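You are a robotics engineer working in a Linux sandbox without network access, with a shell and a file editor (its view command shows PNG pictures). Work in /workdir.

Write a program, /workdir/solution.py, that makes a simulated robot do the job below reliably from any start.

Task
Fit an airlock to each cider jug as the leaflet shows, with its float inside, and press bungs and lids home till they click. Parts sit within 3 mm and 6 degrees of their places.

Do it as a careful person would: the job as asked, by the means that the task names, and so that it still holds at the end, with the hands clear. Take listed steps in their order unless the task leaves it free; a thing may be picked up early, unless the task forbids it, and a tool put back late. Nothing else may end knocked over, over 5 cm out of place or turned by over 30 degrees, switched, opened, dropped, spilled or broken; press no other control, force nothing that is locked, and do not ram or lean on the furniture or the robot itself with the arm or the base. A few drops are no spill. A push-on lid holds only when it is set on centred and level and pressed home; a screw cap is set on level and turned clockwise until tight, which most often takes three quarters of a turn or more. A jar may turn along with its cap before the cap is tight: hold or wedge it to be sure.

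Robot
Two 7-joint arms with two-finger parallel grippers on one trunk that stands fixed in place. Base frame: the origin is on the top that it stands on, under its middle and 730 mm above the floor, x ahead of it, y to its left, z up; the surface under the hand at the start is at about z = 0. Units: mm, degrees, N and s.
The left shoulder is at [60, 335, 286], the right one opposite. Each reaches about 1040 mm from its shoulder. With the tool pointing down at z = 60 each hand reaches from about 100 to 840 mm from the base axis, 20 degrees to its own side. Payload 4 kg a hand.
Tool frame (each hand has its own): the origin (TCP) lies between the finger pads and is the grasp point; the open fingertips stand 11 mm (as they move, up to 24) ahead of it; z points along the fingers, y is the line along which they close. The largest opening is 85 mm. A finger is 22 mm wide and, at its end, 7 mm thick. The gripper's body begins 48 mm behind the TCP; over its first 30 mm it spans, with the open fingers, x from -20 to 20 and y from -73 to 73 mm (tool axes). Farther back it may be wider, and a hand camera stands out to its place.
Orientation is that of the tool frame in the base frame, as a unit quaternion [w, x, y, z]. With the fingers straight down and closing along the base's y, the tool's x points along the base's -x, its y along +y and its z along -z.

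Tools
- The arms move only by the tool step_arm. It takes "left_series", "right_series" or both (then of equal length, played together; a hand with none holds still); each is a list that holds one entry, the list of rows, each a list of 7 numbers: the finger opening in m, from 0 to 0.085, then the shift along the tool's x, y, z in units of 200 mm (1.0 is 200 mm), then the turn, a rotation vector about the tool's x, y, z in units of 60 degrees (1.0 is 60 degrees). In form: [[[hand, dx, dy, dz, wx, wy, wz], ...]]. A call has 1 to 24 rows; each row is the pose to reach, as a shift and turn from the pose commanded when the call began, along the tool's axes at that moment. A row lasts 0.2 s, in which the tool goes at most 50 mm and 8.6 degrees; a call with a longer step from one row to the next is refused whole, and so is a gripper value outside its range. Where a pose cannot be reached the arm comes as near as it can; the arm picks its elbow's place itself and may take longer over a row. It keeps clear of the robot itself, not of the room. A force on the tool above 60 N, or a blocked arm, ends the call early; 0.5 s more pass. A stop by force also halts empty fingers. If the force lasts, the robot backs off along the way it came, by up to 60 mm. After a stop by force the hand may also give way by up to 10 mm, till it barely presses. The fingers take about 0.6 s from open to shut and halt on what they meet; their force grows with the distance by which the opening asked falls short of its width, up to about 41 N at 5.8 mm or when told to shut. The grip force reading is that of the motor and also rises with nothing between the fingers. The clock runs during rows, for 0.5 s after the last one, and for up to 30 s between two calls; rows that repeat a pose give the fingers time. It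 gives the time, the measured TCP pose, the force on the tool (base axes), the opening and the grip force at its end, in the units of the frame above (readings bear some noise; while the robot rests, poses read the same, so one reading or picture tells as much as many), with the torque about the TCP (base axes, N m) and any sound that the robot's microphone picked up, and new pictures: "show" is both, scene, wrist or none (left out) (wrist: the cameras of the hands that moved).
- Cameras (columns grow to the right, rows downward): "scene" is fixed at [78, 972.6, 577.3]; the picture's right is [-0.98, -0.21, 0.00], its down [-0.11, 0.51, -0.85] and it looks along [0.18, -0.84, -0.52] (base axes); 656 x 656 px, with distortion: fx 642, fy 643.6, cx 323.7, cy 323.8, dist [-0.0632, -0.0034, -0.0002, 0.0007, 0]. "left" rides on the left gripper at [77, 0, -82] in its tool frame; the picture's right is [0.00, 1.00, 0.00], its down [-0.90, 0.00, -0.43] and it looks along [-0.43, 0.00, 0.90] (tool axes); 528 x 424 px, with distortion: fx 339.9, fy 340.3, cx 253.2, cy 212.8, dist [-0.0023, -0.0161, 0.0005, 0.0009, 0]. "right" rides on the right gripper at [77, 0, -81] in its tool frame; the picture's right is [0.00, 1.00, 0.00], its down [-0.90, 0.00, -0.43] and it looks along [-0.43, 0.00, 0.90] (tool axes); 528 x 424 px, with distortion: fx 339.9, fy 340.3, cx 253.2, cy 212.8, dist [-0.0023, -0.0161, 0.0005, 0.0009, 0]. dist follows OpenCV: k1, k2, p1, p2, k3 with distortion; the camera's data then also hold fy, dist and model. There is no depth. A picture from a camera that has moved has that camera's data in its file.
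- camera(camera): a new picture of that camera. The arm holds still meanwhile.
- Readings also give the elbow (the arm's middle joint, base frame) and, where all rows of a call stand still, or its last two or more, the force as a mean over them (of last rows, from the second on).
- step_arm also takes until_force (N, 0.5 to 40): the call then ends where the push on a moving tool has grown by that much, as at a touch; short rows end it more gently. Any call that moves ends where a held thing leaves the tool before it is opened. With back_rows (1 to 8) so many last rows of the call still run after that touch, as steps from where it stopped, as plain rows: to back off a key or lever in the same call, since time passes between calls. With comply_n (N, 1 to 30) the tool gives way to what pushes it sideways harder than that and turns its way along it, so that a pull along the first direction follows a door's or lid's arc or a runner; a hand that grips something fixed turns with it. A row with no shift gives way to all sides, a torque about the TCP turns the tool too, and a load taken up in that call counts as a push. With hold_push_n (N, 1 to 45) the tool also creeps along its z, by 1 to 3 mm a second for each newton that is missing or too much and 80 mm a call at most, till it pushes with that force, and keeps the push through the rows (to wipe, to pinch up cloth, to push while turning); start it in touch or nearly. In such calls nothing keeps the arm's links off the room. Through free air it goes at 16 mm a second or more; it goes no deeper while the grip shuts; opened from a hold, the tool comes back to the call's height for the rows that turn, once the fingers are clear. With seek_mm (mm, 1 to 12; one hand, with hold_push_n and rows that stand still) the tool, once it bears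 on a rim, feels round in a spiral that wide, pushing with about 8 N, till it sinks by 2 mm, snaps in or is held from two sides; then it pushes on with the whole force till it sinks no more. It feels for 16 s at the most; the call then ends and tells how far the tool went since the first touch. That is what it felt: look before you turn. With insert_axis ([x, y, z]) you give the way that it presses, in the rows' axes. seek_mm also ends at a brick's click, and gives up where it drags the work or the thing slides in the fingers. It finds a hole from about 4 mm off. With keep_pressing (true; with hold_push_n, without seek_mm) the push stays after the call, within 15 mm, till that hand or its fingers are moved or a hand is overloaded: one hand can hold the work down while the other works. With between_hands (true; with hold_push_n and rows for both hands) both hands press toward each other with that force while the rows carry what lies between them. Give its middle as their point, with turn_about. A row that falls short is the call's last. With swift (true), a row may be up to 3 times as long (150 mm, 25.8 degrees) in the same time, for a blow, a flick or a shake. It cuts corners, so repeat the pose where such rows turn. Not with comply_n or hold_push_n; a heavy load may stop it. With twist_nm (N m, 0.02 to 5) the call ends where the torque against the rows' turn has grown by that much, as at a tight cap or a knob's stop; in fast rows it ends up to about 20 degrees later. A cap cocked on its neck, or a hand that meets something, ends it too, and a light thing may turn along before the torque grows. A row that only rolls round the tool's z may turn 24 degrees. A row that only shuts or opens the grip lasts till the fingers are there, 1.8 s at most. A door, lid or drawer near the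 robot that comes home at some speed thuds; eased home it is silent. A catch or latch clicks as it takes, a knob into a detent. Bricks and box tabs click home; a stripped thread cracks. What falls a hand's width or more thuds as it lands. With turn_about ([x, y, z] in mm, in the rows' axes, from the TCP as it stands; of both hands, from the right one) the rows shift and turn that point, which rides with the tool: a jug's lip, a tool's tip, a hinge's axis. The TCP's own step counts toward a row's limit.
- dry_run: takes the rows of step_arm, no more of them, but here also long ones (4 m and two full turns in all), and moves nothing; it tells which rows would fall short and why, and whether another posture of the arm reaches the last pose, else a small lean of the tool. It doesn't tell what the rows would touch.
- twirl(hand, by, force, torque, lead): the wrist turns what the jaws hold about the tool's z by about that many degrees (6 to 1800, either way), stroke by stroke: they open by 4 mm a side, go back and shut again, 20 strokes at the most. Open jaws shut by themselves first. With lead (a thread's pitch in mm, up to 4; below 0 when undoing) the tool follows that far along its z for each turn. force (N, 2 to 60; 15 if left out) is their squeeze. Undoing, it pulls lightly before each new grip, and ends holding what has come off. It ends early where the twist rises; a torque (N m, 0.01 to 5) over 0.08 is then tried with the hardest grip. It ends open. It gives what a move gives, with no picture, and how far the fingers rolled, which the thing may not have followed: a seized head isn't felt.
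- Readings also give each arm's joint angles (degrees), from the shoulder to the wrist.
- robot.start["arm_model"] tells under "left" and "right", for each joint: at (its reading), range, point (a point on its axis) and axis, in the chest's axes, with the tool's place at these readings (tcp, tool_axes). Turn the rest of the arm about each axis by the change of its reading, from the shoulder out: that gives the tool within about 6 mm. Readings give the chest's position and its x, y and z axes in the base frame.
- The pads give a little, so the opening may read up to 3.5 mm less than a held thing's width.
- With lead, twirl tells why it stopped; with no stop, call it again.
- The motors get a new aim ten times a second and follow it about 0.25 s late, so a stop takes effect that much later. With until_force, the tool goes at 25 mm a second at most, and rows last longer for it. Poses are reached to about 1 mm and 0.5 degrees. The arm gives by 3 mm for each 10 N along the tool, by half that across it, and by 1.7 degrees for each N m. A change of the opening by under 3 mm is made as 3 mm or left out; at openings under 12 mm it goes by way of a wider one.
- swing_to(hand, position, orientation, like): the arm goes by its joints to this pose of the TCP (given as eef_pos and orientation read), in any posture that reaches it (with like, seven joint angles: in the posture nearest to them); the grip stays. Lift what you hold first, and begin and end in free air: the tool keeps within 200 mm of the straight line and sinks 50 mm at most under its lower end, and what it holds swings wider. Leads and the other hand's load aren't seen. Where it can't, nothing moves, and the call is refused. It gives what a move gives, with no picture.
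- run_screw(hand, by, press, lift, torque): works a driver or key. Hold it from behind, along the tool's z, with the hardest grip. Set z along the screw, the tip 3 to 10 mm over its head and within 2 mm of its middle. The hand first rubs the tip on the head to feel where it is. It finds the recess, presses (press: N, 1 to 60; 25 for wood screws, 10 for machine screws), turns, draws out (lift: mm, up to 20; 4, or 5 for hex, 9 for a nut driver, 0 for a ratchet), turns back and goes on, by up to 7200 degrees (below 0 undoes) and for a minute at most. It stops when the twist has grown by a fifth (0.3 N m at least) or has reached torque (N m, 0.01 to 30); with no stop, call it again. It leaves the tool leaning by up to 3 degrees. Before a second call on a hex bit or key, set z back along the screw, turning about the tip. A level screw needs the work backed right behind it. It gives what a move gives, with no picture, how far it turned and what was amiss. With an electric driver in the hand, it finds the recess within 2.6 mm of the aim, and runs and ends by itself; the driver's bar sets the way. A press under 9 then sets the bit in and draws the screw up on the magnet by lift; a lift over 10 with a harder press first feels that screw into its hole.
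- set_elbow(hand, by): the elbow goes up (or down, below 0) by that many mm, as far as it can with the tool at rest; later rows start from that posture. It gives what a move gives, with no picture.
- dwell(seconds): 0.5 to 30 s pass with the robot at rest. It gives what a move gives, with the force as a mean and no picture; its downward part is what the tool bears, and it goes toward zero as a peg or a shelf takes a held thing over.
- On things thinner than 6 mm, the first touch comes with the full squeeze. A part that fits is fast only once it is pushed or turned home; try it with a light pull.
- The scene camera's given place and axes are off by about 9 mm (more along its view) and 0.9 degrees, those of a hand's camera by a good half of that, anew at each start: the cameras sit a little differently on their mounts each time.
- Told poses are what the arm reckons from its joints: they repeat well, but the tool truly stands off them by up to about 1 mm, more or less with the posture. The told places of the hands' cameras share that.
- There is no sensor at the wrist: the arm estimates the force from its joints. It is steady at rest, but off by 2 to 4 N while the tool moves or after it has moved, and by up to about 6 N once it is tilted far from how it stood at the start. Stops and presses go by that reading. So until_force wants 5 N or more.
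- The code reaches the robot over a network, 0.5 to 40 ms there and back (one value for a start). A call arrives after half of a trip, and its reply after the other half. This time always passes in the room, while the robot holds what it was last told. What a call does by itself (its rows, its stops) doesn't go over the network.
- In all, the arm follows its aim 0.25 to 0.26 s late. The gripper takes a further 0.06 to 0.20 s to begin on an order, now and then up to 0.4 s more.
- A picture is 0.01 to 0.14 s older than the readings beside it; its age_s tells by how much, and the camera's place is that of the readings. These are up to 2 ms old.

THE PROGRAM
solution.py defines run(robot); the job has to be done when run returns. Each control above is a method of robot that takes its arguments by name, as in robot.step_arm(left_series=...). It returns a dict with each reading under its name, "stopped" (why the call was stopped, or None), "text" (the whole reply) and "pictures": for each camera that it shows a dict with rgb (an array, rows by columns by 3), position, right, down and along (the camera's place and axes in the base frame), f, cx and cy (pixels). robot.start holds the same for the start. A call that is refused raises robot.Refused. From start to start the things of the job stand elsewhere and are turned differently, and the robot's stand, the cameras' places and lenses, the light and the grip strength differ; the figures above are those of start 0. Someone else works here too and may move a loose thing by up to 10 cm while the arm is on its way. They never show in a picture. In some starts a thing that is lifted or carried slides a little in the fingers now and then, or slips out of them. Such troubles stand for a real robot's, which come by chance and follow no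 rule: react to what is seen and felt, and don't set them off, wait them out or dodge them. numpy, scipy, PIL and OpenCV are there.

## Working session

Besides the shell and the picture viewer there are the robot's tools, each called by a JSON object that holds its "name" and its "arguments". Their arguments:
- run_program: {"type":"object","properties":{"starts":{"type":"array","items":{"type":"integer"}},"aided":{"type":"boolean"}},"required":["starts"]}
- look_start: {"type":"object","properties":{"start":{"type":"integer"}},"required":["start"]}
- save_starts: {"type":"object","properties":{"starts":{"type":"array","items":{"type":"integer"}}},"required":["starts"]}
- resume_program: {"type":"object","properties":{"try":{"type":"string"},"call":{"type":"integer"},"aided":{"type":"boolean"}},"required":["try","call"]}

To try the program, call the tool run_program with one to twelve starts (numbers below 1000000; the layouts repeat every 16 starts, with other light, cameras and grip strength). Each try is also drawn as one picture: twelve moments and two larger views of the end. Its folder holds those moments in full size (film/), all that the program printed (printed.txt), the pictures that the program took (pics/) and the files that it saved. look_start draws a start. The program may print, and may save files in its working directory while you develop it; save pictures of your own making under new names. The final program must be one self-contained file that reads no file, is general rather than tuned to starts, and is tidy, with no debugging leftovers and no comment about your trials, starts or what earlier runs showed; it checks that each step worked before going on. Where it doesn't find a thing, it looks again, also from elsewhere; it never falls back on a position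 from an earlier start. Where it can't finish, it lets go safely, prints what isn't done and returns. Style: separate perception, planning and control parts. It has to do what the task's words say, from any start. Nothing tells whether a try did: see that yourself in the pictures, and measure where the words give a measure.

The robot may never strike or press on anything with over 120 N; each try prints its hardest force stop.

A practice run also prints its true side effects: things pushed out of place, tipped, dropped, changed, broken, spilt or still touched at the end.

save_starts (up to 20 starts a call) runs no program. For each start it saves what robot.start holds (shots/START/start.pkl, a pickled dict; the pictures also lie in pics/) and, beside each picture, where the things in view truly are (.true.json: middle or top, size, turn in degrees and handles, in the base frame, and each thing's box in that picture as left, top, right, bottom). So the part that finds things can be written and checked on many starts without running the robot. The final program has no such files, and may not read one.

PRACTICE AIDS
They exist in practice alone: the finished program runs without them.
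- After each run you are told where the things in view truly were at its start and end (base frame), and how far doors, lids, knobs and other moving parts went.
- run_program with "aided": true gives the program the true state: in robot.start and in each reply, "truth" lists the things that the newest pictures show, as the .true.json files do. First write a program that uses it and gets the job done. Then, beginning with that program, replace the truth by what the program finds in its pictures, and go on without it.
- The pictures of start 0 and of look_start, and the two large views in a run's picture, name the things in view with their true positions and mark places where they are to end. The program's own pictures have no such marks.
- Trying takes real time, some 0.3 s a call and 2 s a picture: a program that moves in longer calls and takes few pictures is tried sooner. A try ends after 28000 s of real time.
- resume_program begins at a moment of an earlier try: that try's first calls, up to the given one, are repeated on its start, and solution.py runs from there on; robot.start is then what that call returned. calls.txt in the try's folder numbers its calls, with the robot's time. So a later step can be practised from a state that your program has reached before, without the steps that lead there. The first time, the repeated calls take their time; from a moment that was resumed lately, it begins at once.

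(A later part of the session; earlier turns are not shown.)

{"name": "run_program", "arguments": {"starts": [22,23], "aided": true}}

```text
start 22: the program ran to its end; ended at 219 s after 73 calls; force stops 0; side effects: none; picture: runs/007_start22/film.png
truly, at the start (base frame, mm): cider carrier middle [303.0, 243.0, 76.0], turned -90.0 degrees; airlock body middle [385.0, 575.0, 58.0], turned -90.0 degrees; airlock float middle [260.0, 580.0, 27.0], turned -90.0 degrees; airlock body middle [374.0, 345.0, 16.0], turned 11.0 degrees; airlock float middle [260.0, 525.0, 27.0], turned -90.0 degrees; airlock body middle [433.0, 521.0, 45.0], turned 127.0 degrees; airlock float middle [439.0, 426.0, 18.0], turned 141.0 degrees; bored bung middle [246.0, 32.0, 23.0], turned -22.0 degrees; airlock lid middle [355.0, 10.0, 15.0], turned -90.0 degrees; bored bung middle [269.0, -33.0, 23.0], turned 93.0 degrees; airlock lid middle [390.0, -45.0, 15.0], turned -90.0 degrees; bored bung middle [278.0, -150.0, 17.0], turned -22.0 degrees; airlock lid middle [344.0, -118.0, 15.0], turned 100.0 degrees; bung board middle [320.0, -45.0, 5.0], turned -90.0 degrees; airlock leaflet middle [574.0, 262.0, 133.0], turned -90.0 degrees; airlock board middle [320.0, 525.0, 23.0], turned -90.0 degrees
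truly, at the end (base frame, mm): cider carrier middle [303.0, 243.0, 76.0], turned -90.0 degrees; airlock body middle [385.0, 575.0, 58.0], turned -90.0 degrees; airlock float middle [260.0, 580.0, 27.0], turned -90.0 degrees; airlock body middle [374.0, 345.0, 16.0], turned 11.0 degrees; airlock float middle [260.0, 525.0, 27.0], turned -90.0 degrees; airlock body middle [433.0, 521.0, 45.0], turned 127.0 degrees; airlock float middle [439.0, 426.0, 18.0], turned 141.0 degrees; bored bung middle [246.0, 32.0, 23.0], turned -22.0 degrees; airlock lid middle [355.0, 10.0, 15.0], turned -90.0 degrees; bored bung middle [269.0, -33.0, 23.0], turned 93.0 degrees; airlock lid middle [390.0, -45.0, 15.0], turned -90.0 degrees; bored bung middle [278.0, -150.0, 17.0], turned -22.0 degrees; airlock lid middle [344.0, -118.0, 15.0], turned 100.0 degrees; airlock board middle [320.0, 525.0, 23.0], turned -90.0 degrees
posture right [ 11.83  -0.26   0.   103.3   -2.78  69.57  -2.2 ] [ 20.4  -0.6   8.7 103.6  -2.6  69.5  -2.2] None
posture right [ 48.73   1.47   0.   101.62 -10.99  62.83 -16.23] [ 40.5   1.7  -8.3 101.4 -10.8  62.8 -16.2] None
posture right [-61.26   5.6    0.    78.02  -0.    96.38   1.26] [-54.7   5.4   7.7  78.2  -0.7  96.3   2.2] None
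posture left [  1.85  -0.04   0.   104.23  -1.56  65.36   8.69] [ -7.5   0.3  -8.9 103.9  -1.9  65.5   9.6] None
posture left [-61.26   5.6    0.    78.02   0.    96.38   1.26] [-55.6   5.4   6.6  78.2  -0.5  96.4   1.8] None

start 23: the program ran to its end; ended at 240 s after 73 calls; force stops 0; side effects: none; picture: runs/007_start23/film.png
truly, at the start (base frame, mm): cider carrier middle [242.0, -97.0, 76.0], turned -90.0 degrees; airlock body middle [330.0, 94.0, 17.0], turned 82.0 degrees; airlock float middle [303.0, 67.0, 18.0], turned -110.0 degrees; airlock body middle [303.0, 203.0, 58.0], turned -99.0 degrees; airlock body middle [415.0, 116.0, 16.0], turned -159.0 degrees; bored bung middle [210.0, -340.0, 23.0], turned -90.0 degrees; airlock lid middle [271.0, -306.0, 14.0], turned 77.0 degrees; bored bung middle [245.0, -395.0, 23.0], turned -90.0 degrees; airlock lid middle [340.0, -395.0, 15.0], turned -90.0 degrees; bored bung middle [151.0, -500.0, 17.0], turned 5.0 degrees; airlock lid middle [258.0, -528.0, 6.0], turned 126.0 degrees; airlock leaflet middle [546.0, -8.0, 133.0], turned -85.0 degrees; bung board middle [270.0, -395.0, 5.0], turned -90.0 degrees; empty cider bottle middle [800.0, -420.0, 220.0], turned -180.0 degrees; airlock board middle [283.0, 206.0, 23.0], turned -99.0 degrees
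truly, at the end (base frame, mm): cider carrier middle [242.0, -97.0, 76.0], turned -90.0 degrees; airlock body middle [330.0, 94.0, 17.0], turned 82.0 degrees; airlock float middle [303.0, 67.0, 18.0], turned -110.0 degrees; airlock body middle [303.0, 203.0, 58.0], turned -99.0 degrees; airlock float middle [224.0, 215.0, 27.0], turned -99.0 degrees; airlock body middle [415.0, 116.0, 16.0], turned -159.0 degrees; airlock float middle [215.0, 161.0, 27.0], turned -99.0 degrees; bored bung middle [210.0, -340.0, 23.0], turned -90.0 degrees; airlock lid middle [271.0, -306.0, 14.0], turned 77.0 degrees; bored bung middle [245.0, -395.0, 23.0], turned -90.0 degrees; airlock lid middle [340.0, -395.0, 15.0], turned -90.0 degrees; bored bung middle [151.0, -500.0, 17.0], turned 5.0 degrees; airlock lid middle [258.0, -528.0, 6.0], turned 126.0 degrees; shaker plug middle [470.0, 901.0, 370.0], turned 0.0 degrees; shaker cord middle [479.0, 862.0, 202.0]
truly, parts that move: shaker clamp pad slides from 0 (shut) to 8 (open) mm: 0 at the start, 0 to 0 on the way, 0 at the end; shaker clamp arm turns from 0 (shut) to 110 (open) degrees: 0 at the start, 0 to 0 on the way, 0 at the end; shaker clamp screw turns from 0 (shut) to 720 (open) degrees: 0 at the start, 0 to 0 on the way, 0 at the end; shaker cradle slides from -8 (shut) to 8 (open) mm: -0 at the start, -0 to -0 on the way, -0 at the end
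posture right [ 11.83  -0.26   0.   103.3   -2.78  69.57  -2.2 ] [ 21.6  -0.5  10.3 103.5  -3.1  69.7  -1.4] None
posture left [  1.85  -0.04   0.   104.23  -1.56  65.36   8.69] [ -7.1   0.1  -8.5 104.1  -1.9  65.2   9.2] None
posture left [ 80.39  -2.55   0.   109.62  29.09  68.57 -48.81] [ 70.   -2.4  -9.7 109.4  28.7  68.2 -47.9] None
```

{"name": "run_program", "arguments": {"starts": [16,17,18,19,20,21,25,28,29,30,31], "aided": true}}

```text
start 16: the program ran to its end; ended at 238 s after 73 calls; force stops 0; side effects: none; picture: runs/008_start16/film.png
truly, at the start (base frame, mm): cider carrier middle [269.0, 180.0, 76.0], turned -87.0 degrees; airlock body middle [474.0, 476.0, 16.0], turned -82.0 degrees; airlock body middle [286.0, 484.0, 58.0], turned -88.0 degrees; airlock body middle [383.0, 390.0, 45.0], turned -94.0 degrees; airlock float middle [208.0, 427.0, 27.0], turned -88.0 degrees; bored bung middle [217.0, -29.0, 23.0], turned 148.0 degrees; airlock lid middle [305.0, -40.0, 15.0], turned -90.0 degrees; bored bung middle [245.0, -95.0, 23.0], turned -90.0 degrees; airlock lid middle [340.0, -95.0, 15.0], turned -90.0 degrees; bored bung middle [191.0, -153.0, 23.0], turned 83.0 degrees; airlock lid middle [345.0, -266.0, 6.0], turned -63.0 degrees; airlock board middle [266.0, 484.0, 23.0], turned -88.0 degrees; airlock leaflet middle [538.0, 240.0, 133.0], turned -96.0 degrees; bung board middle [270.0, -95.0, 5.0], turned -90.0 degrees
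truly, at the end (base frame, mm): cider carrier middle [269.0, 180.0, 76.0], turned -87.0 degrees; airlock body middle [474.0, 476.0, 16.0], turned -82.0 degrees; airlock float middle [204.0, 537.0, 27.0], turned -88.0 degrees; airlock body middle [286.0, 484.0, 58.0], turned -88.0 degrees; airlock float middle [206.0, 482.0, 27.0], turned -88.0 degrees; airlock body middle [383.0, 390.0, 45.0], turned -94.0 degrees; airlock float middle [208.0, 427.0, 27.0], turned -88.0 degrees; bored bung middle [217.0, -29.0, 23.0], turned 148.0 degrees; airlock lid middle [305.0, -40.0, 15.0], turned -90.0 degrees; bored bung middle [245.0, -95.0, 23.0], turned -90.0 degrees; airlock lid middle [340.0, -95.0, 15.0], turned -90.0 degrees; bored bung middle [191.0, -153.0, 23.0], turned 83.0 degrees; airlock lid middle [345.0, -266.0, 6.0], turned -63.0 degrees; airlock board middle [266.0, 484.0, 23.0], turned -88.0 degrees
posture left [-61.26   5.6    0.    78.02   0.    96.38   1.26] [-54.5   5.3   8.1  78.3  -0.8  96.3   2.2] None
posture right [ 11.83  -0.26   0.   103.3   -2.78  69.57  -2.2 ] [ 23.5  -0.7  11.7 103.7  -2.6  69.5  -2.4] None
posture right [-61.26   5.6    0.    78.02  -0.    96.38   1.26] [-56.3   5.4   6.1  78.3  -0.7  96.4   2.1] None
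posture left [  1.85  -0.04   0.   104.23  -1.56  65.36   8.69] [ -6.4   0.   -7.8 104.2  -1.8  65.2   9.3] None
posture left [-61.26   5.6    0.    78.02   0.    96.38   1.26] [-55.9   5.6   6.6  78.   -0.7  96.6   2.3] None

start 17: the program ran to its end; ended at 221 s after 73 calls; force stops 0; side effects: none; picture: runs/008_start17/film.png
truly, at the start (base frame, mm): cider carrier middle [277.0, 246.0, 76.0], turned -77.0 degrees; airlock body middle [407.0, 719.0, 17.0], turned 176.0 degrees; airlock float middle [260.0, 580.0, 27.0], turned -90.0 degrees; airlock body middle [522.0, 545.0, 17.0], turned 89.0 degrees; airlock float middle [260.0, 525.0, 27.0], turned -90.0 degrees; airlock body middle [436.0, 483.0, 45.0], turned 26.0 degrees; bored bung middle [260.0, 10.0, 23.0], turned -90.0 degrees; airlock lid middle [355.0, 10.0, 15.0], turned -90.0 degrees; bored bung middle [295.0, -45.0, 23.0], turned -90.0 degrees; airlock lid middle [376.0, -46.0, 15.0], turned 95.0 degrees; bored bung middle [207.0, -142.0, 14.0], turned 45.0 degrees; airlock lid middle [356.0, -179.0, 6.0], turned 52.0 degrees; airlock board middle [320.0, 525.0, 23.0], turned -90.0 degrees; bung board middle [320.0, -45.0, 5.0], turned -90.0 degrees; airlock leaflet middle [573.0, 228.0, 133.0], turned -88.0 degrees
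truly, at the end (base frame, mm): cider carrier middle [277.0, 246.0, 76.0], turned -77.0 degrees; airlock body middle [407.0, 719.0, 17.0], turned 176.0 degrees; airlock float middle [260.0, 580.0, 27.0], turned -90.0 degrees; airlock body middle [522.0, 545.0, 17.0], turned 89.0 degrees; airlock float middle [260.0, 525.0, 27.0], turned -90.0 degrees; airlock body middle [436.0, 483.0, 45.0], turned 26.0 degrees; airlock float middle [260.0, 470.0, 27.0], turned -90.0 degrees; bored bung middle [260.0, 10.0, 23.0], turned -90.0 degrees; airlock lid middle [355.0, 10.0, 15.0], turned -90.0 degrees; bored bung middle [295.0, -45.0, 23.0], turned -90.0 degrees; airlock lid middle [376.0, -46.0, 15.0], turned 95.0 degrees; bored bung middle [207.0, -142.0, 14.0], turned 45.0 degrees; airlock lid middle [356.0, -179.0, 6.0], turned 52.0 degrees; airlock board middle [320.0, 525.0, 23.0], turned -90.0 degrees
truly, parts that move: shaker start button slides from 0 (shut) to 4 (open) mm: -0 at the start, -0 to -0 on the way, -0 at the end
posture left [-61.26   5.6    0.    78.02   0.    96.38   1.26] [-55.3   5.4   7.   78.2  -0.6  96.3   2.2] None
posture right [ 11.83  -0.26   0.   103.3   -2.78  69.57  -2.2 ] [ 21.8  -0.4  10.2 103.4  -2.7  69.9  -2.2] None
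posture right [ 96.4   -3.04   0.   113.43  36.65  66.01 -81.09] [ 85.6  -2.7  -9.9 112.9  36.   65.6 -80. ] None
posture right [-61.26   5.6    0.    78.02  -0.    96.38   1.26] [-55.2   5.6   7.3  77.9  -0.7  96.7   2.2] None
posture left [  1.85  -0.04   0.   104.23  -1.56  65.36   8.69] [ -6.6   0.2  -8.1 103.9  -1.8  65.5   9.3] None
posture left [-67.34  -1.63   0.   107.06 -19.38  89.03 135.54] [-54.   -2.1  13.  107.5 -19.   88.8 135. ] None
posture left [-61.26   5.6    0.    78.02   0.    96.38   1.26] [-55.2   5.6   7.2  78.   -0.7  96.6   2.3] None

start 18: the program ran to its end; ended at 199 s after 73 calls; force stops 0; side effects: none; picture: runs/008_start18/film.png
truly, at the start (base frame, mm): cider carrier middle [329.0, 236.0, 76.0], turned -88.0 degrees; airlock body middle [429.0, 474.0, 45.0], turned -149.0 degrees; airlock float middle [264.0, 570.0, 27.0], turned -93.0 degrees; airlock body middle [340.0, 510.0, 58.0], turned -93.0 degrees; airlock float middle [438.0, 622.0, 18.0], turned 132.0 degrees; airlock body middle [436.0, 532.0, 45.0], turned 76.0 degrees; airlock float middle [257.0, 460.0, 27.0], turned -93.0 degrees; bored bung middle [255.0, 0.0, 23.0], turned -89.0 degrees; airlock lid middle [350.0, 2.0, 15.0], turned -89.0 degrees; bored bung middle [292.0, -54.0, 23.0], turned -89.0 degrees; airlock lid middle [387.0, -52.0, 15.0], turned -89.0 degrees; bored bung middle [195.0, -71.0, 17.0], turned -62.0 degrees; airlock lid middle [332.0, -144.0, 13.0], turned 35.0 degrees; airlock board middle [320.0, 512.0, 23.0], turned -93.0 degrees; bung board middle [317.0, -54.0, 5.0], turned -89.0 degrees; airlock leaflet middle [588.0, 217.0, 133.0], turned -85.0 degrees
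truly, at the end (base frame, mm): cider carrier middle [329.0, 236.0, 76.0], turned -88.0 degrees; airlock body middle [429.0, 474.0, 45.0], turned -149.0 degrees; airlock float middle [264.0, 570.0, 27.0], turned -93.0 degrees; airlock body middle [340.0, 510.0, 58.0], turned -93.0 degrees; airlock float middle [438.0, 622.0, 18.0], turned 132.0 degrees; airlock body middle [436.0, 532.0, 45.0], turned 76.0 degrees; airlock float middle [257.0, 460.0, 27.0], turned -93.0 degrees; bored bung middle [255.0, 0.0, 23.0], turned -89.0 degrees; bored bung middle [292.0, -54.0, 23.0], turned -89.0 degrees; bored bung middle [195.0, -71.0, 17.0], turned -62.0 degrees; airlock lid middle [332.0, -144.0, 13.0], turned 35.0 degrees; airlock board middle [320.0, 512.0, 23.0], turned -93.0 degrees
posture right [ 11.83  -0.26   0.   103.3   -2.78  69.57  -2.2 ] [ 23.5  -0.5  11.5 103.4  -2.3  69.7  -2.6] None
posture right [ 28.8    4.86   0.   101.91 -24.74  86.27 103.78] [ 22.    5.1  -7.2 101.7 -24.1  86.1 102.9] None
posture right [-61.26   5.6    0.    78.02  -0.    96.38   1.26] [-55.9   5.3   6.8  78.3  -1.   96.3   2.7] None
posture left [  1.85  -0.04   0.   104.23  -1.56  65.36   8.69] [ -8.    0.3  -9.5 103.9  -1.7  65.5   9. ] None

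start 19: the program ran to its end; ended at 234 s after 73 calls; force stops 0; side effects: none; picture: runs/008_start19/film.png
truly, at the start (base frame, mm): cider carrier middle [289.0, 239.0, 76.0], turned -95.0 degrees; airlock body middle [386.0, 624.0, 45.0], turned -5.0 degrees; airlock float middle [260.0, 580.0, 27.0], turned -90.0 degrees; airlock body middle [340.0, 525.0, 58.0], turned -90.0 degrees; airlock float middle [260.0, 525.0, 27.0], turned -90.0 degrees; airlock body middle [509.0, 558.0, 16.0], turned -89.0 degrees; airlock float middle [445.0, 458.0, 10.0], turned 90.0 degrees; bored bung middle [247.0, 14.0, 23.0], turned -86.0 degrees; airlock lid middle [321.0, -22.0, 15.0], turned -110.0 degrees; bored bung middle [254.0, -62.0, 23.0], turned -175.0 degrees; airlock lid middle [387.0, -7.0, 15.0], turned 104.0 degrees; bored bung middle [249.0, -149.0, 17.0], turned 131.0 degrees; airlock lid middle [321.0, -112.0, 15.0], turned -106.0 degrees; bung board middle [310.0, -37.0, 5.0], turned -86.0 degrees; airlock board middle [320.0, 525.0, 23.0], turned -90.0 degrees; airlock leaflet middle [593.0, 221.0, 133.0], turned -92.0 degrees
truly, at the end (base frame, mm): cider carrier middle [289.0, 239.0, 76.0], turned -95.0 degrees; airlock body middle [386.0, 624.0, 45.0], turned -5.0 degrees; airlock float middle [260.0, 580.0, 27.0], turned -90.0 degrees; airlock body middle [340.0, 525.0, 58.0], turned -90.0 degrees; airlock float middle [260.0, 525.0, 27.0], turned -90.0 degrees; airlock body middle [509.0, 558.0, 16.0], turned -89.0 degrees; airlock float middle [445.0, 458.0, 10.0], turned 90.0 degrees; bored bung middle [247.0, 14.0, 23.0], turned -86.0 degrees; airlock lid middle [321.0, -22.0, 15.0], turned -110.0 degrees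; bored bung middle [254.0, -62.0, 23.0], turned -175.0 degrees; airlock lid middle [387.0, -7.0, 15.0], turned 104.0 degrees; bored bung middle [249.0, -149.0, 17.0], turned 131.0 degrees; airlock lid middle [321.0, -112.0, 15.0], turned -106.0 degrees; airlock board middle [320.0, 525.0, 23.0], turned -90.0 degrees
posture left [-61.26   5.6    0.    78.02   0.    96.38   1.26] [-54.2   5.3   8.3  78.4  -0.8  96.2   2.3] None
posture right [ 11.83  -0.26   0.   103.3   -2.78  69.57  -2.2 ] [ 22.7  -0.4  11.3 103.4  -2.8  69.8  -1.7] None
posture right [  91.16    0.69    0.    106.18   28.19   75.09 -143.14] [  79.4    1.   -11.5  105.8   28.3   75.  -142.6] None
posture left [  1.85  -0.04   0.   104.23  -1.56  65.36   8.69] [ -6.8   0.2  -8.4 103.9  -1.6  65.4   9.3] None
posture left [-61.26   5.6    0.    78.02   0.    96.38   1.26] [-55.    5.3   7.2  78.3  -0.5  96.2   2.1] None

start 20: the program ran to its end; ended at 218 s after 73 calls; force stops 0; side effects: none; picture: runs/008_start20/film.png
truly, at the start (base frame, mm): cider carrier middle [221.0, 204.0, 76.0], turned -99.0 degrees; airlock body middle [319.0, 552.0, 58.0], turned -89.0 degrees; airlock float middle [194.0, 555.0, 27.0], turned -89.0 degrees; airlock body middle [275.0, 501.0, 58.0], turned -89.0 degrees; airlock float middle [389.0, 467.0, 18.0], turned -91.0 degrees; airlock body middle [371.0, 574.0, 45.0], turned -122.0 degrees; airlock float middle [196.0, 445.0, 27.0], turned -89.0 degrees; bored bung middle [222.0, -30.0, 23.0], turned 165.0 degrees; airlock lid middle [305.0, -40.0, 15.0], turned -90.0 degrees; bored bung middle [245.0, -95.0, 23.0], turned -90.0 degrees; airlock lid middle [340.0, -95.0, 15.0], turned -90.0 degrees; bored bung middle [372.0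, -40.0, 23.0], turned 10.0 degrees; airlock lid middle [366.0, -179.0, 12.0], turned 23.0 degrees; airlock leaflet middle [545.0, 157.0, 133.0], turned -88.0 degrees; airlock board middle [255.0, 501.0, 23.0], turned -89.0 degrees; bung board middle [270.0, -95.0, 5.0], turned -90.0 degrees
truly, at the end (base frame, mm): cider carrier middle [221.0, 204.0, 76.0], turned -99.0 degrees; airlock body middle [319.0, 552.0, 58.0], turned -89.0 degrees; airlock float middle [194.0, 555.0, 27.0], turned -89.0 degrees; airlock body middle [275.0, 501.0, 58.0], turned -89.0 degrees; airlock float middle [389.0, 467.0, 18.0], turned -91.0 degrees; airlock body middle [371.0, 574.0, 45.0], turned -122.0 degrees; airlock float middle [196.0, 445.0, 27.0], turned -89.0 degrees; bored bung middle [222.0, -30.0, 23.0], turned 165.0 degrees; airlock lid middle [305.0, -40.0, 15.0], turned -90.0 degrees; bored bung middle [245.0, -95.0, 23.0], turned -90.0 degrees; airlock lid middle [340.0, -95.0, 15.0], turned -90.0 degrees; bored bung middle [372.0, -40.0, 23.0], turned 10.0 degrees; airlock lid middle [366.0, -179.0, 12.0], turned 23.0 degrees; airlock board middle [255.0, 501.0, 23.0], turned -89.0 degrees
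posture right [ 11.83  -0.26   0.   103.3   -2.78  69.57  -2.2 ] [ 21.3  -0.3   9.9 103.4  -2.9  69.8  -1.7] None
posture left [  1.85  -0.04   0.   104.23  -1.56  65.36   8.69] [ -6.4   0.2  -7.9 104.   -1.8  65.4   8.9] None
posture left [-41.52  -3.58   0.   107.65 -20.1   67.67  71.46] [-35.4  -3.9   6.1 108.1 -19.9  67.4  71.4] None

start 21: the program ran to its end; ended at 216 s after 73 calls; force stops 0; side effects: none; picture: runs/008_start21/film.png
truly, at the start (base frame, mm): cider carrier middle [216.0, 231.0, 76.0], turned -91.0 degrees; airlock body middle [322.0, 532.0, 45.0], turned -91.0 degrees; airlock body middle [226.0, 542.0, 58.0], turned -93.0 degrees; airlock body middle [327.0, 591.0, 45.0], turned 142.0 degrees; bored bung middle [186.0, 5.0, 23.0], turned -75.0 degrees; airlock lid middle [248.0, 2.0, 15.0], turned -87.0 degrees; bored bung middle [191.0, -56.0, 23.0], turned -87.0 degrees; airlock lid middle [286.0, -51.0, 15.0], turned -87.0 degrees; bored bung middle [115.0, -88.0, 23.0], turned 171.0 degrees; airlock lid middle [270.0, -142.0, 13.0], turned -20.0 degrees; airlock leaflet middle [469.0, 135.0, 133.0], turned -93.0 degrees; airlock board middle [206.0, 543.0, 23.0], turned -93.0 degrees; bung board middle [216.0, -55.0, 5.0], turned -87.0 degrees; empty cider bottle middle [750.0, -70.0, 220.0], turned 180.0 degrees
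truly, at the end (base frame, mm): cider carrier middle [216.0, 231.0, 76.0], turned -91.0 degrees; airlock body middle [322.0, 532.0, 45.0], turned -91.0 degrees; airlock float middle [149.0, 601.0, 27.0], turned -93.0 degrees; airlock body middle [226.0, 542.0, 58.0], turned -93.0 degrees; airlock float middle [146.0, 546.0, 27.0], turned -93.0 degrees; airlock body middle [327.0, 591.0, 45.0], turned 142.0 degrees; airlock float middle [208.0, 428.0, 18.0], turned 179.0 degrees; bored bung middle [186.0, 5.0, 23.0], turned -75.0 degrees; airlock lid middle [248.0, 2.0, 15.0], turned -87.0 degrees; bored bung middle [191.0, -56.0, 23.0], turned -87.0 degrees; airlock lid middle [286.0, -51.0, 15.0], turned -87.0 degrees; bored bung middle [115.0, -88.0, 23.0], turned 171.0 degrees; airlock lid middle [270.0, -142.0, 13.0], turned -20.0 degrees; airlock board middle [206.0, 543.0, 23.0], turned -93.0 degrees
posture left [-61.26   5.6    0.    78.02   0.    96.38   1.26] [-54.5   5.3   8.1  78.4  -0.9  96.3   2.3] None
posture right [ 11.83  -0.26   0.   103.3   -2.78  69.57  -2.2 ] [ 20.6  -0.4   9.2 103.5  -2.9  69.8  -1.7] None
posture left [  1.85  -0.04   0.   104.23  -1.56  65.36   8.69] [ -7.1   0.4  -8.8 103.8  -1.4  65.6   9. ] None
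posture left [   2.56    2.91    0.    105.25   15.64   97.55 -142.9 ] [  -4.9    2.9   -7.5  105.2   15.9   97.4 -142.8] None

start 25: the program ran to its end; ended at 206 s after 73 calls; force stops 0; side effects: none; picture: runs/008_start25/film.png
truly, at the start (base frame, mm): cider carrier middle [279.0, 195.0, 76.0], turned -88.0 degrees; airlock body middle [460.0, 393.0, 17.0], turned -47.0 degrees; airlock float middle [256.0, 557.0, 27.0], turned -96.0 degrees; airlock body middle [470.0, 507.0, 16.0], turned 119.0 degrees; airlock float middle [380.0, 377.0, 18.0], turned 7.0 degrees; airlock body middle [369.0, 439.0, 58.0], turned -96.0 degrees; airlock float middle [456.0, 352.0, 18.0], turned -65.0 degrees; bored bung middle [260.0, -40.0, 23.0], turned -90.0 degrees; airlock lid middle [356.0, -16.0, 15.0], turned -157.0 degrees; bored bung middle [301.0, -115.0, 23.0], turned 58.0 degrees; airlock lid middle [419.0, -127.0, 15.0], turned -55.0 degrees; bored bung middle [228.0, -122.0, 23.0], turned 49.0 degrees; airlock lid middle [347.0, -225.0, 6.0], turned -53.0 degrees; bung board middle [320.0, -95.0, 5.0], turned -90.0 degrees; airlock leaflet middle [564.0, 144.0, 133.0], turned -94.0 degrees; airlock board middle [310.0, 496.0, 23.0], turned -96.0 degrees
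truly, at the end (base frame, mm): cider carrier middle [279.0, 195.0, 76.0], turned -88.0 degrees; airlock body middle [460.0, 393.0, 17.0], turned -47.0 degrees; airlock float middle [256.0, 557.0, 27.0], turned -96.0 degrees; airlock body middle [470.0, 507.0, 16.0], turned 119.0 degrees; airlock float middle [380.0, 377.0, 18.0], turned 7.0 degrees; airlock body middle [369.0, 439.0, 58.0], turned -96.0 degrees; airlock float middle [456.0, 352.0, 18.0], turned -65.0 degrees; bored bung middle [260.0, -40.0, 23.0], turned -90.0 degrees; airlock lid middle [356.0, -16.0, 15.0], turned -157.0 degrees; bored bung middle [301.0, -115.0, 23.0], turned 58.0 degrees; airlock lid middle [419.0, -127.0, 15.0], turned -55.0 degrees; bored bung middle [228.0, -122.0, 23.0], turned 49.0 degrees; airlock lid middle [347.0, -225.0, 6.0], turned -53.0 degrees; airlock board middle [310.0, 496.0, 23.0], turned -96.0 degrees
posture left [-61.26   5.6    0.    78.02   0.    96.38   1.26] [-56.2   5.4   6.1  78.2  -0.6  96.4   1.9] None
posture right [ 11.83  -0.26   0.   103.3   -2.78  69.57  -2.2 ] [ 22.2  -0.5  10.6 103.7  -2.7  69.5  -1.9] None
posture right [  52.62   -0.13    0.    100.6     0.28   79.28 -154.94] [  37.3    0.4  -15.1  100.2    0.4   79.4 -154.4] None
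posture left [  1.85  -0.04   0.   104.23  -1.56  65.36   8.69] [ -6.4   0.2  -8.3 104.   -1.3  65.4   8.8] None
posture left [-61.26   5.6    0.    78.02   0.    96.38   1.26] [-55.1   5.5   7.5  78.2  -0.8  96.5   2.5] None

start 28: the program ran to its end; ended at 204 s after 73 calls; force stops 0; side effects: none; picture: runs/008_start28/film.png
truly, at the start (base frame, mm): cider carrier middle [230.0, -99.0, 76.0], turned -73.0 degrees; airlock body middle [357.0, 249.0, 58.0], turned -109.0 degrees; airlock float middle [378.0, 133.0, 10.0], turned -113.0 degrees; airlock body middle [298.0, 217.0, 58.0], turned -109.0 degrees; airlock float middle [222.0, 243.0, 27.0], turned -109.0 degrees; airlock body middle [324.0, 155.0, 58.0], turned -109.0 degrees; airlock float middle [204.0, 191.0, 27.0], turned -109.0 degrees; bored bung middle [223.0, -316.0, 23.0], turned 128.0 degrees; airlock lid middle [305.0, -340.0, 15.0], turned -90.0 degrees; bored bung middle [245.0, -395.0, 23.0], turned -90.0 degrees; airlock lid middle [331.0, -406.0, 15.0], turned -152.0 degrees; bored bung middle [168.0, -452.0, 23.0], turned -148.0 degrees; airlock lid middle [266.0, -456.0, 15.0], turned 6.0 degrees; airlock leaflet middle [547.0, -122.0, 133.0], turned -85.0 degrees; bung board middle [270.0, -395.0, 5.0], turned -90.0 degrees; empty cider bottle middle [800.0, -420.0, 220.0], turned 180.0 degrees
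truly, at the end (base frame, mm): cider carrier middle [230.0, -99.0, 76.0], turned -73.0 degrees; airlock body middle [357.0, 249.0, 58.0], turned -109.0 degrees; airlock float middle [378.0, 133.0, 10.0], turned -113.0 degrees; airlock body middle [298.0, 217.0, 58.0], turned -109.0 degrees; airlock float middle [222.0, 243.0, 27.0], turned -109.0 degrees; airlock body middle [324.0, 155.0, 58.0], turned -109.0 degrees; airlock float middle [204.0, 191.0, 27.0], turned -109.0 degrees; bored bung middle [223.0, -316.0, 23.0], turned 128.0 degrees; airlock lid middle [305.0, -340.0, 15.0], turned -90.0 degrees; bored bung middle [245.0, -395.0, 23.0], turned -90.0 degrees; airlock lid middle [331.0, -406.0, 15.0], turned -152.0 degrees; bored bung middle [168.0, -452.0, 23.0], turned -148.0 degrees; airlock lid middle [266.0, -456.0, 15.0], turned 6.0 degrees
truly, parts that move: shaker cradle slides from -8 (shut) to 8 (open) mm: -0 at the start, -0 to -0 on the way, -0 at the end
posture left [-61.26   5.6    0.    78.02   0.    96.38   1.26] [-56.    5.4   6.5  78.3  -0.8  96.4   2.3] None
posture right [ 11.83  -0.26   0.   103.3   -2.78  69.57  -2.2 ] [ 22.   -0.8  10.3 103.9  -2.7  69.2  -2.1] None
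posture right [-61.26   5.6    0.    78.02  -0.    96.38   1.26] [-54.5   5.5   8.2  78.1  -0.9  96.5   2.4] None
posture left [  1.85  -0.04   0.   104.23  -1.56  65.36   8.69] [ -6.6   0.4  -8.3 103.8  -1.5  65.5   9.1] None
posture left [ 40.51   1.21   0.   100.43   3.75  67.2   29.88] [ 31.6   1.5  -9.  100.1   4.2  67.4  29.9] None
posture left [ 23.48  -3.64   0.   104.33  -2.    85.69   2.16] [ 16.   -3.6  -6.7 104.3  -2.4  85.6   3.1] None
posture left [-61.26   5.6    0.    78.02   0.    96.38   1.26] [-55.8   5.6   6.6  78.   -0.7  96.6   2.2] None

start 29: the program ran to its end; ended at 219 s after 73 calls; force stops 0; side effects: none; picture: runs/008_start29/film.png
truly, at the start (base frame, mm): cider carrier middle [223.0, 249.0, 76.0], turned -79.0 degrees; airlock body middle [285.0, 575.0, 58.0], turned -90.0 degrees; airlock float middle [336.0, 524.0, 18.0], turned 156.0 degrees; airlock body middle [240.0, 525.0, 58.0], turned -90.0 degrees; airlock float middle [160.0, 525.0, 27.0], turned -90.0 degrees; airlock body middle [335.0, 473.0, 45.0], turned -138.0 degrees; airlock float middle [344.0, 596.0, 10.0], turned 86.0 degrees; bored bung middle [160.0, 10.0, 23.0], turned -90.0 degrees; airlock lid middle [241.0, 27.0, 15.0], turned -171.0 degrees; bored bung middle [172.0, -60.0, 23.0], turned 29.0 degrees; airlock lid middle [290.0, -45.0, 15.0], turned -90.0 degrees; bored bung middle [322.0, -103.0, 23.0], turned 161.0 degrees; airlock lid middle [234.0, -122.0, 15.0], turned -2.0 degrees; airlock leaflet middle [474.0, 195.0, 133.0], turned -96.0 degrees; airlock board middle [220.0, 525.0, 23.0], turned -90.0 degrees; bung board middle [220.0, -45.0, 5.0], turned -90.0 degrees
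truly, at the end (base frame, mm): cider carrier middle [223.0, 249.0, 76.0], turned -79.0 degrees; airlock body middle [285.0, 575.0, 58.0], turned -90.0 degrees; airlock float middle [336.0, 524.0, 18.0], turned 156.0 degrees; airlock body middle [240.0, 525.0, 58.0], turned -90.0 degrees; airlock float middle [160.0, 525.0, 27.0], turned -90.0 degrees; airlock body middle [335.0, 473.0, 45.0], turned -138.0 degrees; airlock float middle [344.0, 596.0, 10.0], turned 86.0 degrees; bored bung middle [160.0, 10.0, 23.0], turned -90.0 degrees; airlock lid middle [241.0, 27.0, 15.0], turned -171.0 degrees; bored bung middle [172.0, -60.0, 23.0], turned 29.0 degrees; airlock lid middle [290.0, -45.0, 15.0], turned -90.0 degrees; bored bung middle [322.0, -103.0, 23.0], turned 161.0 degrees; airlock lid middle [234.0, -122.0, 15.0], turned -2.0 degrees; airlock board middle [220.0, 525.0, 23.0], turned -90.0 degrees
posture left [-61.26   5.6    0.    78.02   0.    96.38   1.26] [-56.    5.4   6.7  78.2  -1.   96.5   2.5] None
posture right [ 11.83  -0.26   0.   103.3   -2.78  69.57  -2.2 ] [ 21.6  -0.7   9.8 103.8  -2.5  69.4  -2.5] None
posture right [ 13.03   0.42   0.   108.19 -32.43  70.84  49.94] [ 28.3   0.2  15.7 108.5 -32.4  71.2  50.4] None
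posture left [  1.85  -0.04   0.   104.23  -1.56  65.36   8.69] [ -7.    0.3  -8.5 103.8  -1.7  65.7   9.2] None
posture left [ -10.03    1.88    0.    105.64   23.62   89.15 -130.59] [ -21.9    2.2  -11.9  105.2   23.8   89.3 -130.7] None
posture left [-61.26   5.6    0.    78.02   0.    96.38   1.26] [-55.9   5.4   6.4  78.3  -0.5  96.2   2.4] None

start 30: the program ran to its end; ended at 212 s after 73 calls; force stops 0; side effects: none; picture: runs/008_start30/film.png
truly, at the start (base frame, mm): cider carrier middle [281.0, 250.0, 76.0], turned -97.0 degrees; airlock body middle [388.0, 598.0, 58.0], turned -87.0 degrees; airlock float middle [451.0, 625.0, 10.0], turned -87.0 degrees; airlock body middle [345.0, 546.0, 58.0], turned -87.0 degrees; airlock float middle [265.0, 543.0, 27.0], turned -87.0 degrees; airlock body middle [437.0, 548.0, 45.0], turned 134.0 degrees; airlock float middle [419.0, 426.0, 18.0], turned 78.0 degrees; bored bung middle [253.0, 57.0, 17.0], turned 62.0 degrees; airlock lid middle [361.0, 26.0, 15.0], turned -156.0 degrees; bored bung middle [295.0, -45.0, 23.0], turned -90.0 degrees; airlock lid middle [377.0, -59.0, 15.0], turned -8.0 degrees; bored bung middle [199.0, -118.0, 17.0], turned -48.0 degrees; airlock lid middle [367.0, -178.0, 6.0], turned -127.0 degrees; bung board middle [320.0, -45.0, 5.0], turned -90.0 degrees; airlock board middle [325.0, 545.0, 23.0], turned -87.0 degrees; airlock leaflet middle [594.0, 255.0, 133.0], turned -92.0 degrees
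truly, at the end (base frame, mm): cider carrier middle [281.0, 250.0, 76.0], turned -97.0 degrees; airlock body middle [388.0, 598.0, 58.0], turned -87.0 degrees; airlock float middle [451.0, 625.0, 10.0], turned -87.0 degrees; airlock body middle [345.0, 546.0, 58.0], turned -87.0 degrees; airlock float middle [265.0, 543.0, 27.0], turned -87.0 degrees; airlock body middle [437.0, 548.0, 45.0], turned 134.0 degrees; airlock float middle [419.0, 426.0, 18.0], turned 78.0 degrees; bored bung middle [253.0, 57.0, 17.0], turned 62.0 degrees; airlock lid middle [361.0, 26.0, 15.0], turned -156.0 degrees; bored bung middle [295.0, -45.0, 23.0], turned -90.0 degrees; airlock lid middle [377.0, -59.0, 15.0], turned -8.0 degrees; bored bung middle [199.0, -118.0, 17.0], turned -48.0 degrees; airlock lid middle [367.0, -178.0, 6.0], turned -127.0 degrees; airlock board middle [325.0, 545.0, 23.0], turned -87.0 degrees
posture right [ 11.83  -0.26   0.   103.3   -2.78  69.57  -2.2 ] [ 22.9  -0.4  10.9 103.3  -2.4  69.8  -2.7] None
posture left [  1.85  -0.04   0.   104.23  -1.56  65.36   8.69] [ -5.8   0.1  -7.6 104.2  -1.3  65.2   8.8] None

start 31: the program ran to its end; ended at 244 s after 73 calls; force stops 0; side effects: none; picture: runs/008_start31/film.png
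truly, at the start (base frame, mm): cider carrier middle [279.0, 257.0, 76.0], turned -86.0 degrees; airlock body middle [335.0, 575.0, 58.0], turned -90.0 degrees; airlock body middle [290.0, 525.0, 58.0], turned -90.0 degrees; airlock float middle [210.0, 525.0, 27.0], turned -90.0 degrees; airlock body middle [439.0, 563.0, 16.0], turned -62.0 degrees; airlock float middle [387.0, 593.0, 18.0], turned -130.0 degrees; bored bung middle [210.0, 10.0, 23.0], turned -90.0 degrees; airlock lid middle [268.0, 28.0, 15.0], turned -63.0 degrees; bored bung middle [231.0, -50.0, 23.0], turned -99.0 degrees; airlock lid middle [348.0, -65.0, 15.0], turned 51.0 degrees; bored bung middle [222.0, -152.0, 17.0], turned -175.0 degrees; airlock lid middle [348.0, -205.0, 6.0], turned -22.0 degrees; airlock leaflet middle [515.0, 216.0, 133.0], turned -89.0 degrees; bung board middle [270.0, -45.0, 5.0], turned -90.0 degrees; airlock board middle [270.0, 525.0, 23.0], turned -90.0 degrees
truly, at the end (base frame, mm): cider carrier middle [279.0, 257.0, 76.0], turned -86.0 degrees; airlock body middle [335.0, 575.0, 58.0], turned -90.0 degrees; airlock float middle [210.0, 580.0, 27.0], turned -90.0 degrees; airlock body middle [290.0, 525.0, 58.0], turned -90.0 degrees; airlock float middle [210.0, 525.0, 27.0], turned -90.0 degrees; airlock body middle [439.0, 563.0, 16.0], turned -62.0 degrees; airlock float middle [387.0, 593.0, 18.0], turned -130.0 degrees; bored bung middle [210.0, 10.0, 23.0], turned -90.0 degrees; airlock lid middle [268.0, 28.0, 15.0], turned -63.0 degrees; bored bung middle [231.0, -50.0, 23.0], turned -99.0 degrees; airlock lid middle [348.0, -65.0, 15.0], turned 51.0 degrees; bored bung middle [222.0, -152.0, 17.0], turned -175.0 degrees; airlock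 lid middle [348.0, -205.0, 6.0], turned -22.0 degrees; airlock board middle [270.0, 525.0, 23.0], turned -90.0 degrees
posture right [ 11.83  -0.26   0.   103.3   -2.78  69.57  -2.2 ] [ 20.9  -0.4   9.2 103.5  -2.7  69.7  -2.3] None
posture right [ 14.34   4.47   0.   102.41 -18.19  94.2  148.98] [  6.8   4.8  -8.1 102.1 -17.7  94.  148.2] None
posture left [  1.85  -0.04   0.   104.23  -1.56  65.36   8.69] [ -5.7   0.1  -7.3 104.1  -1.6  65.3   8.9] None
```

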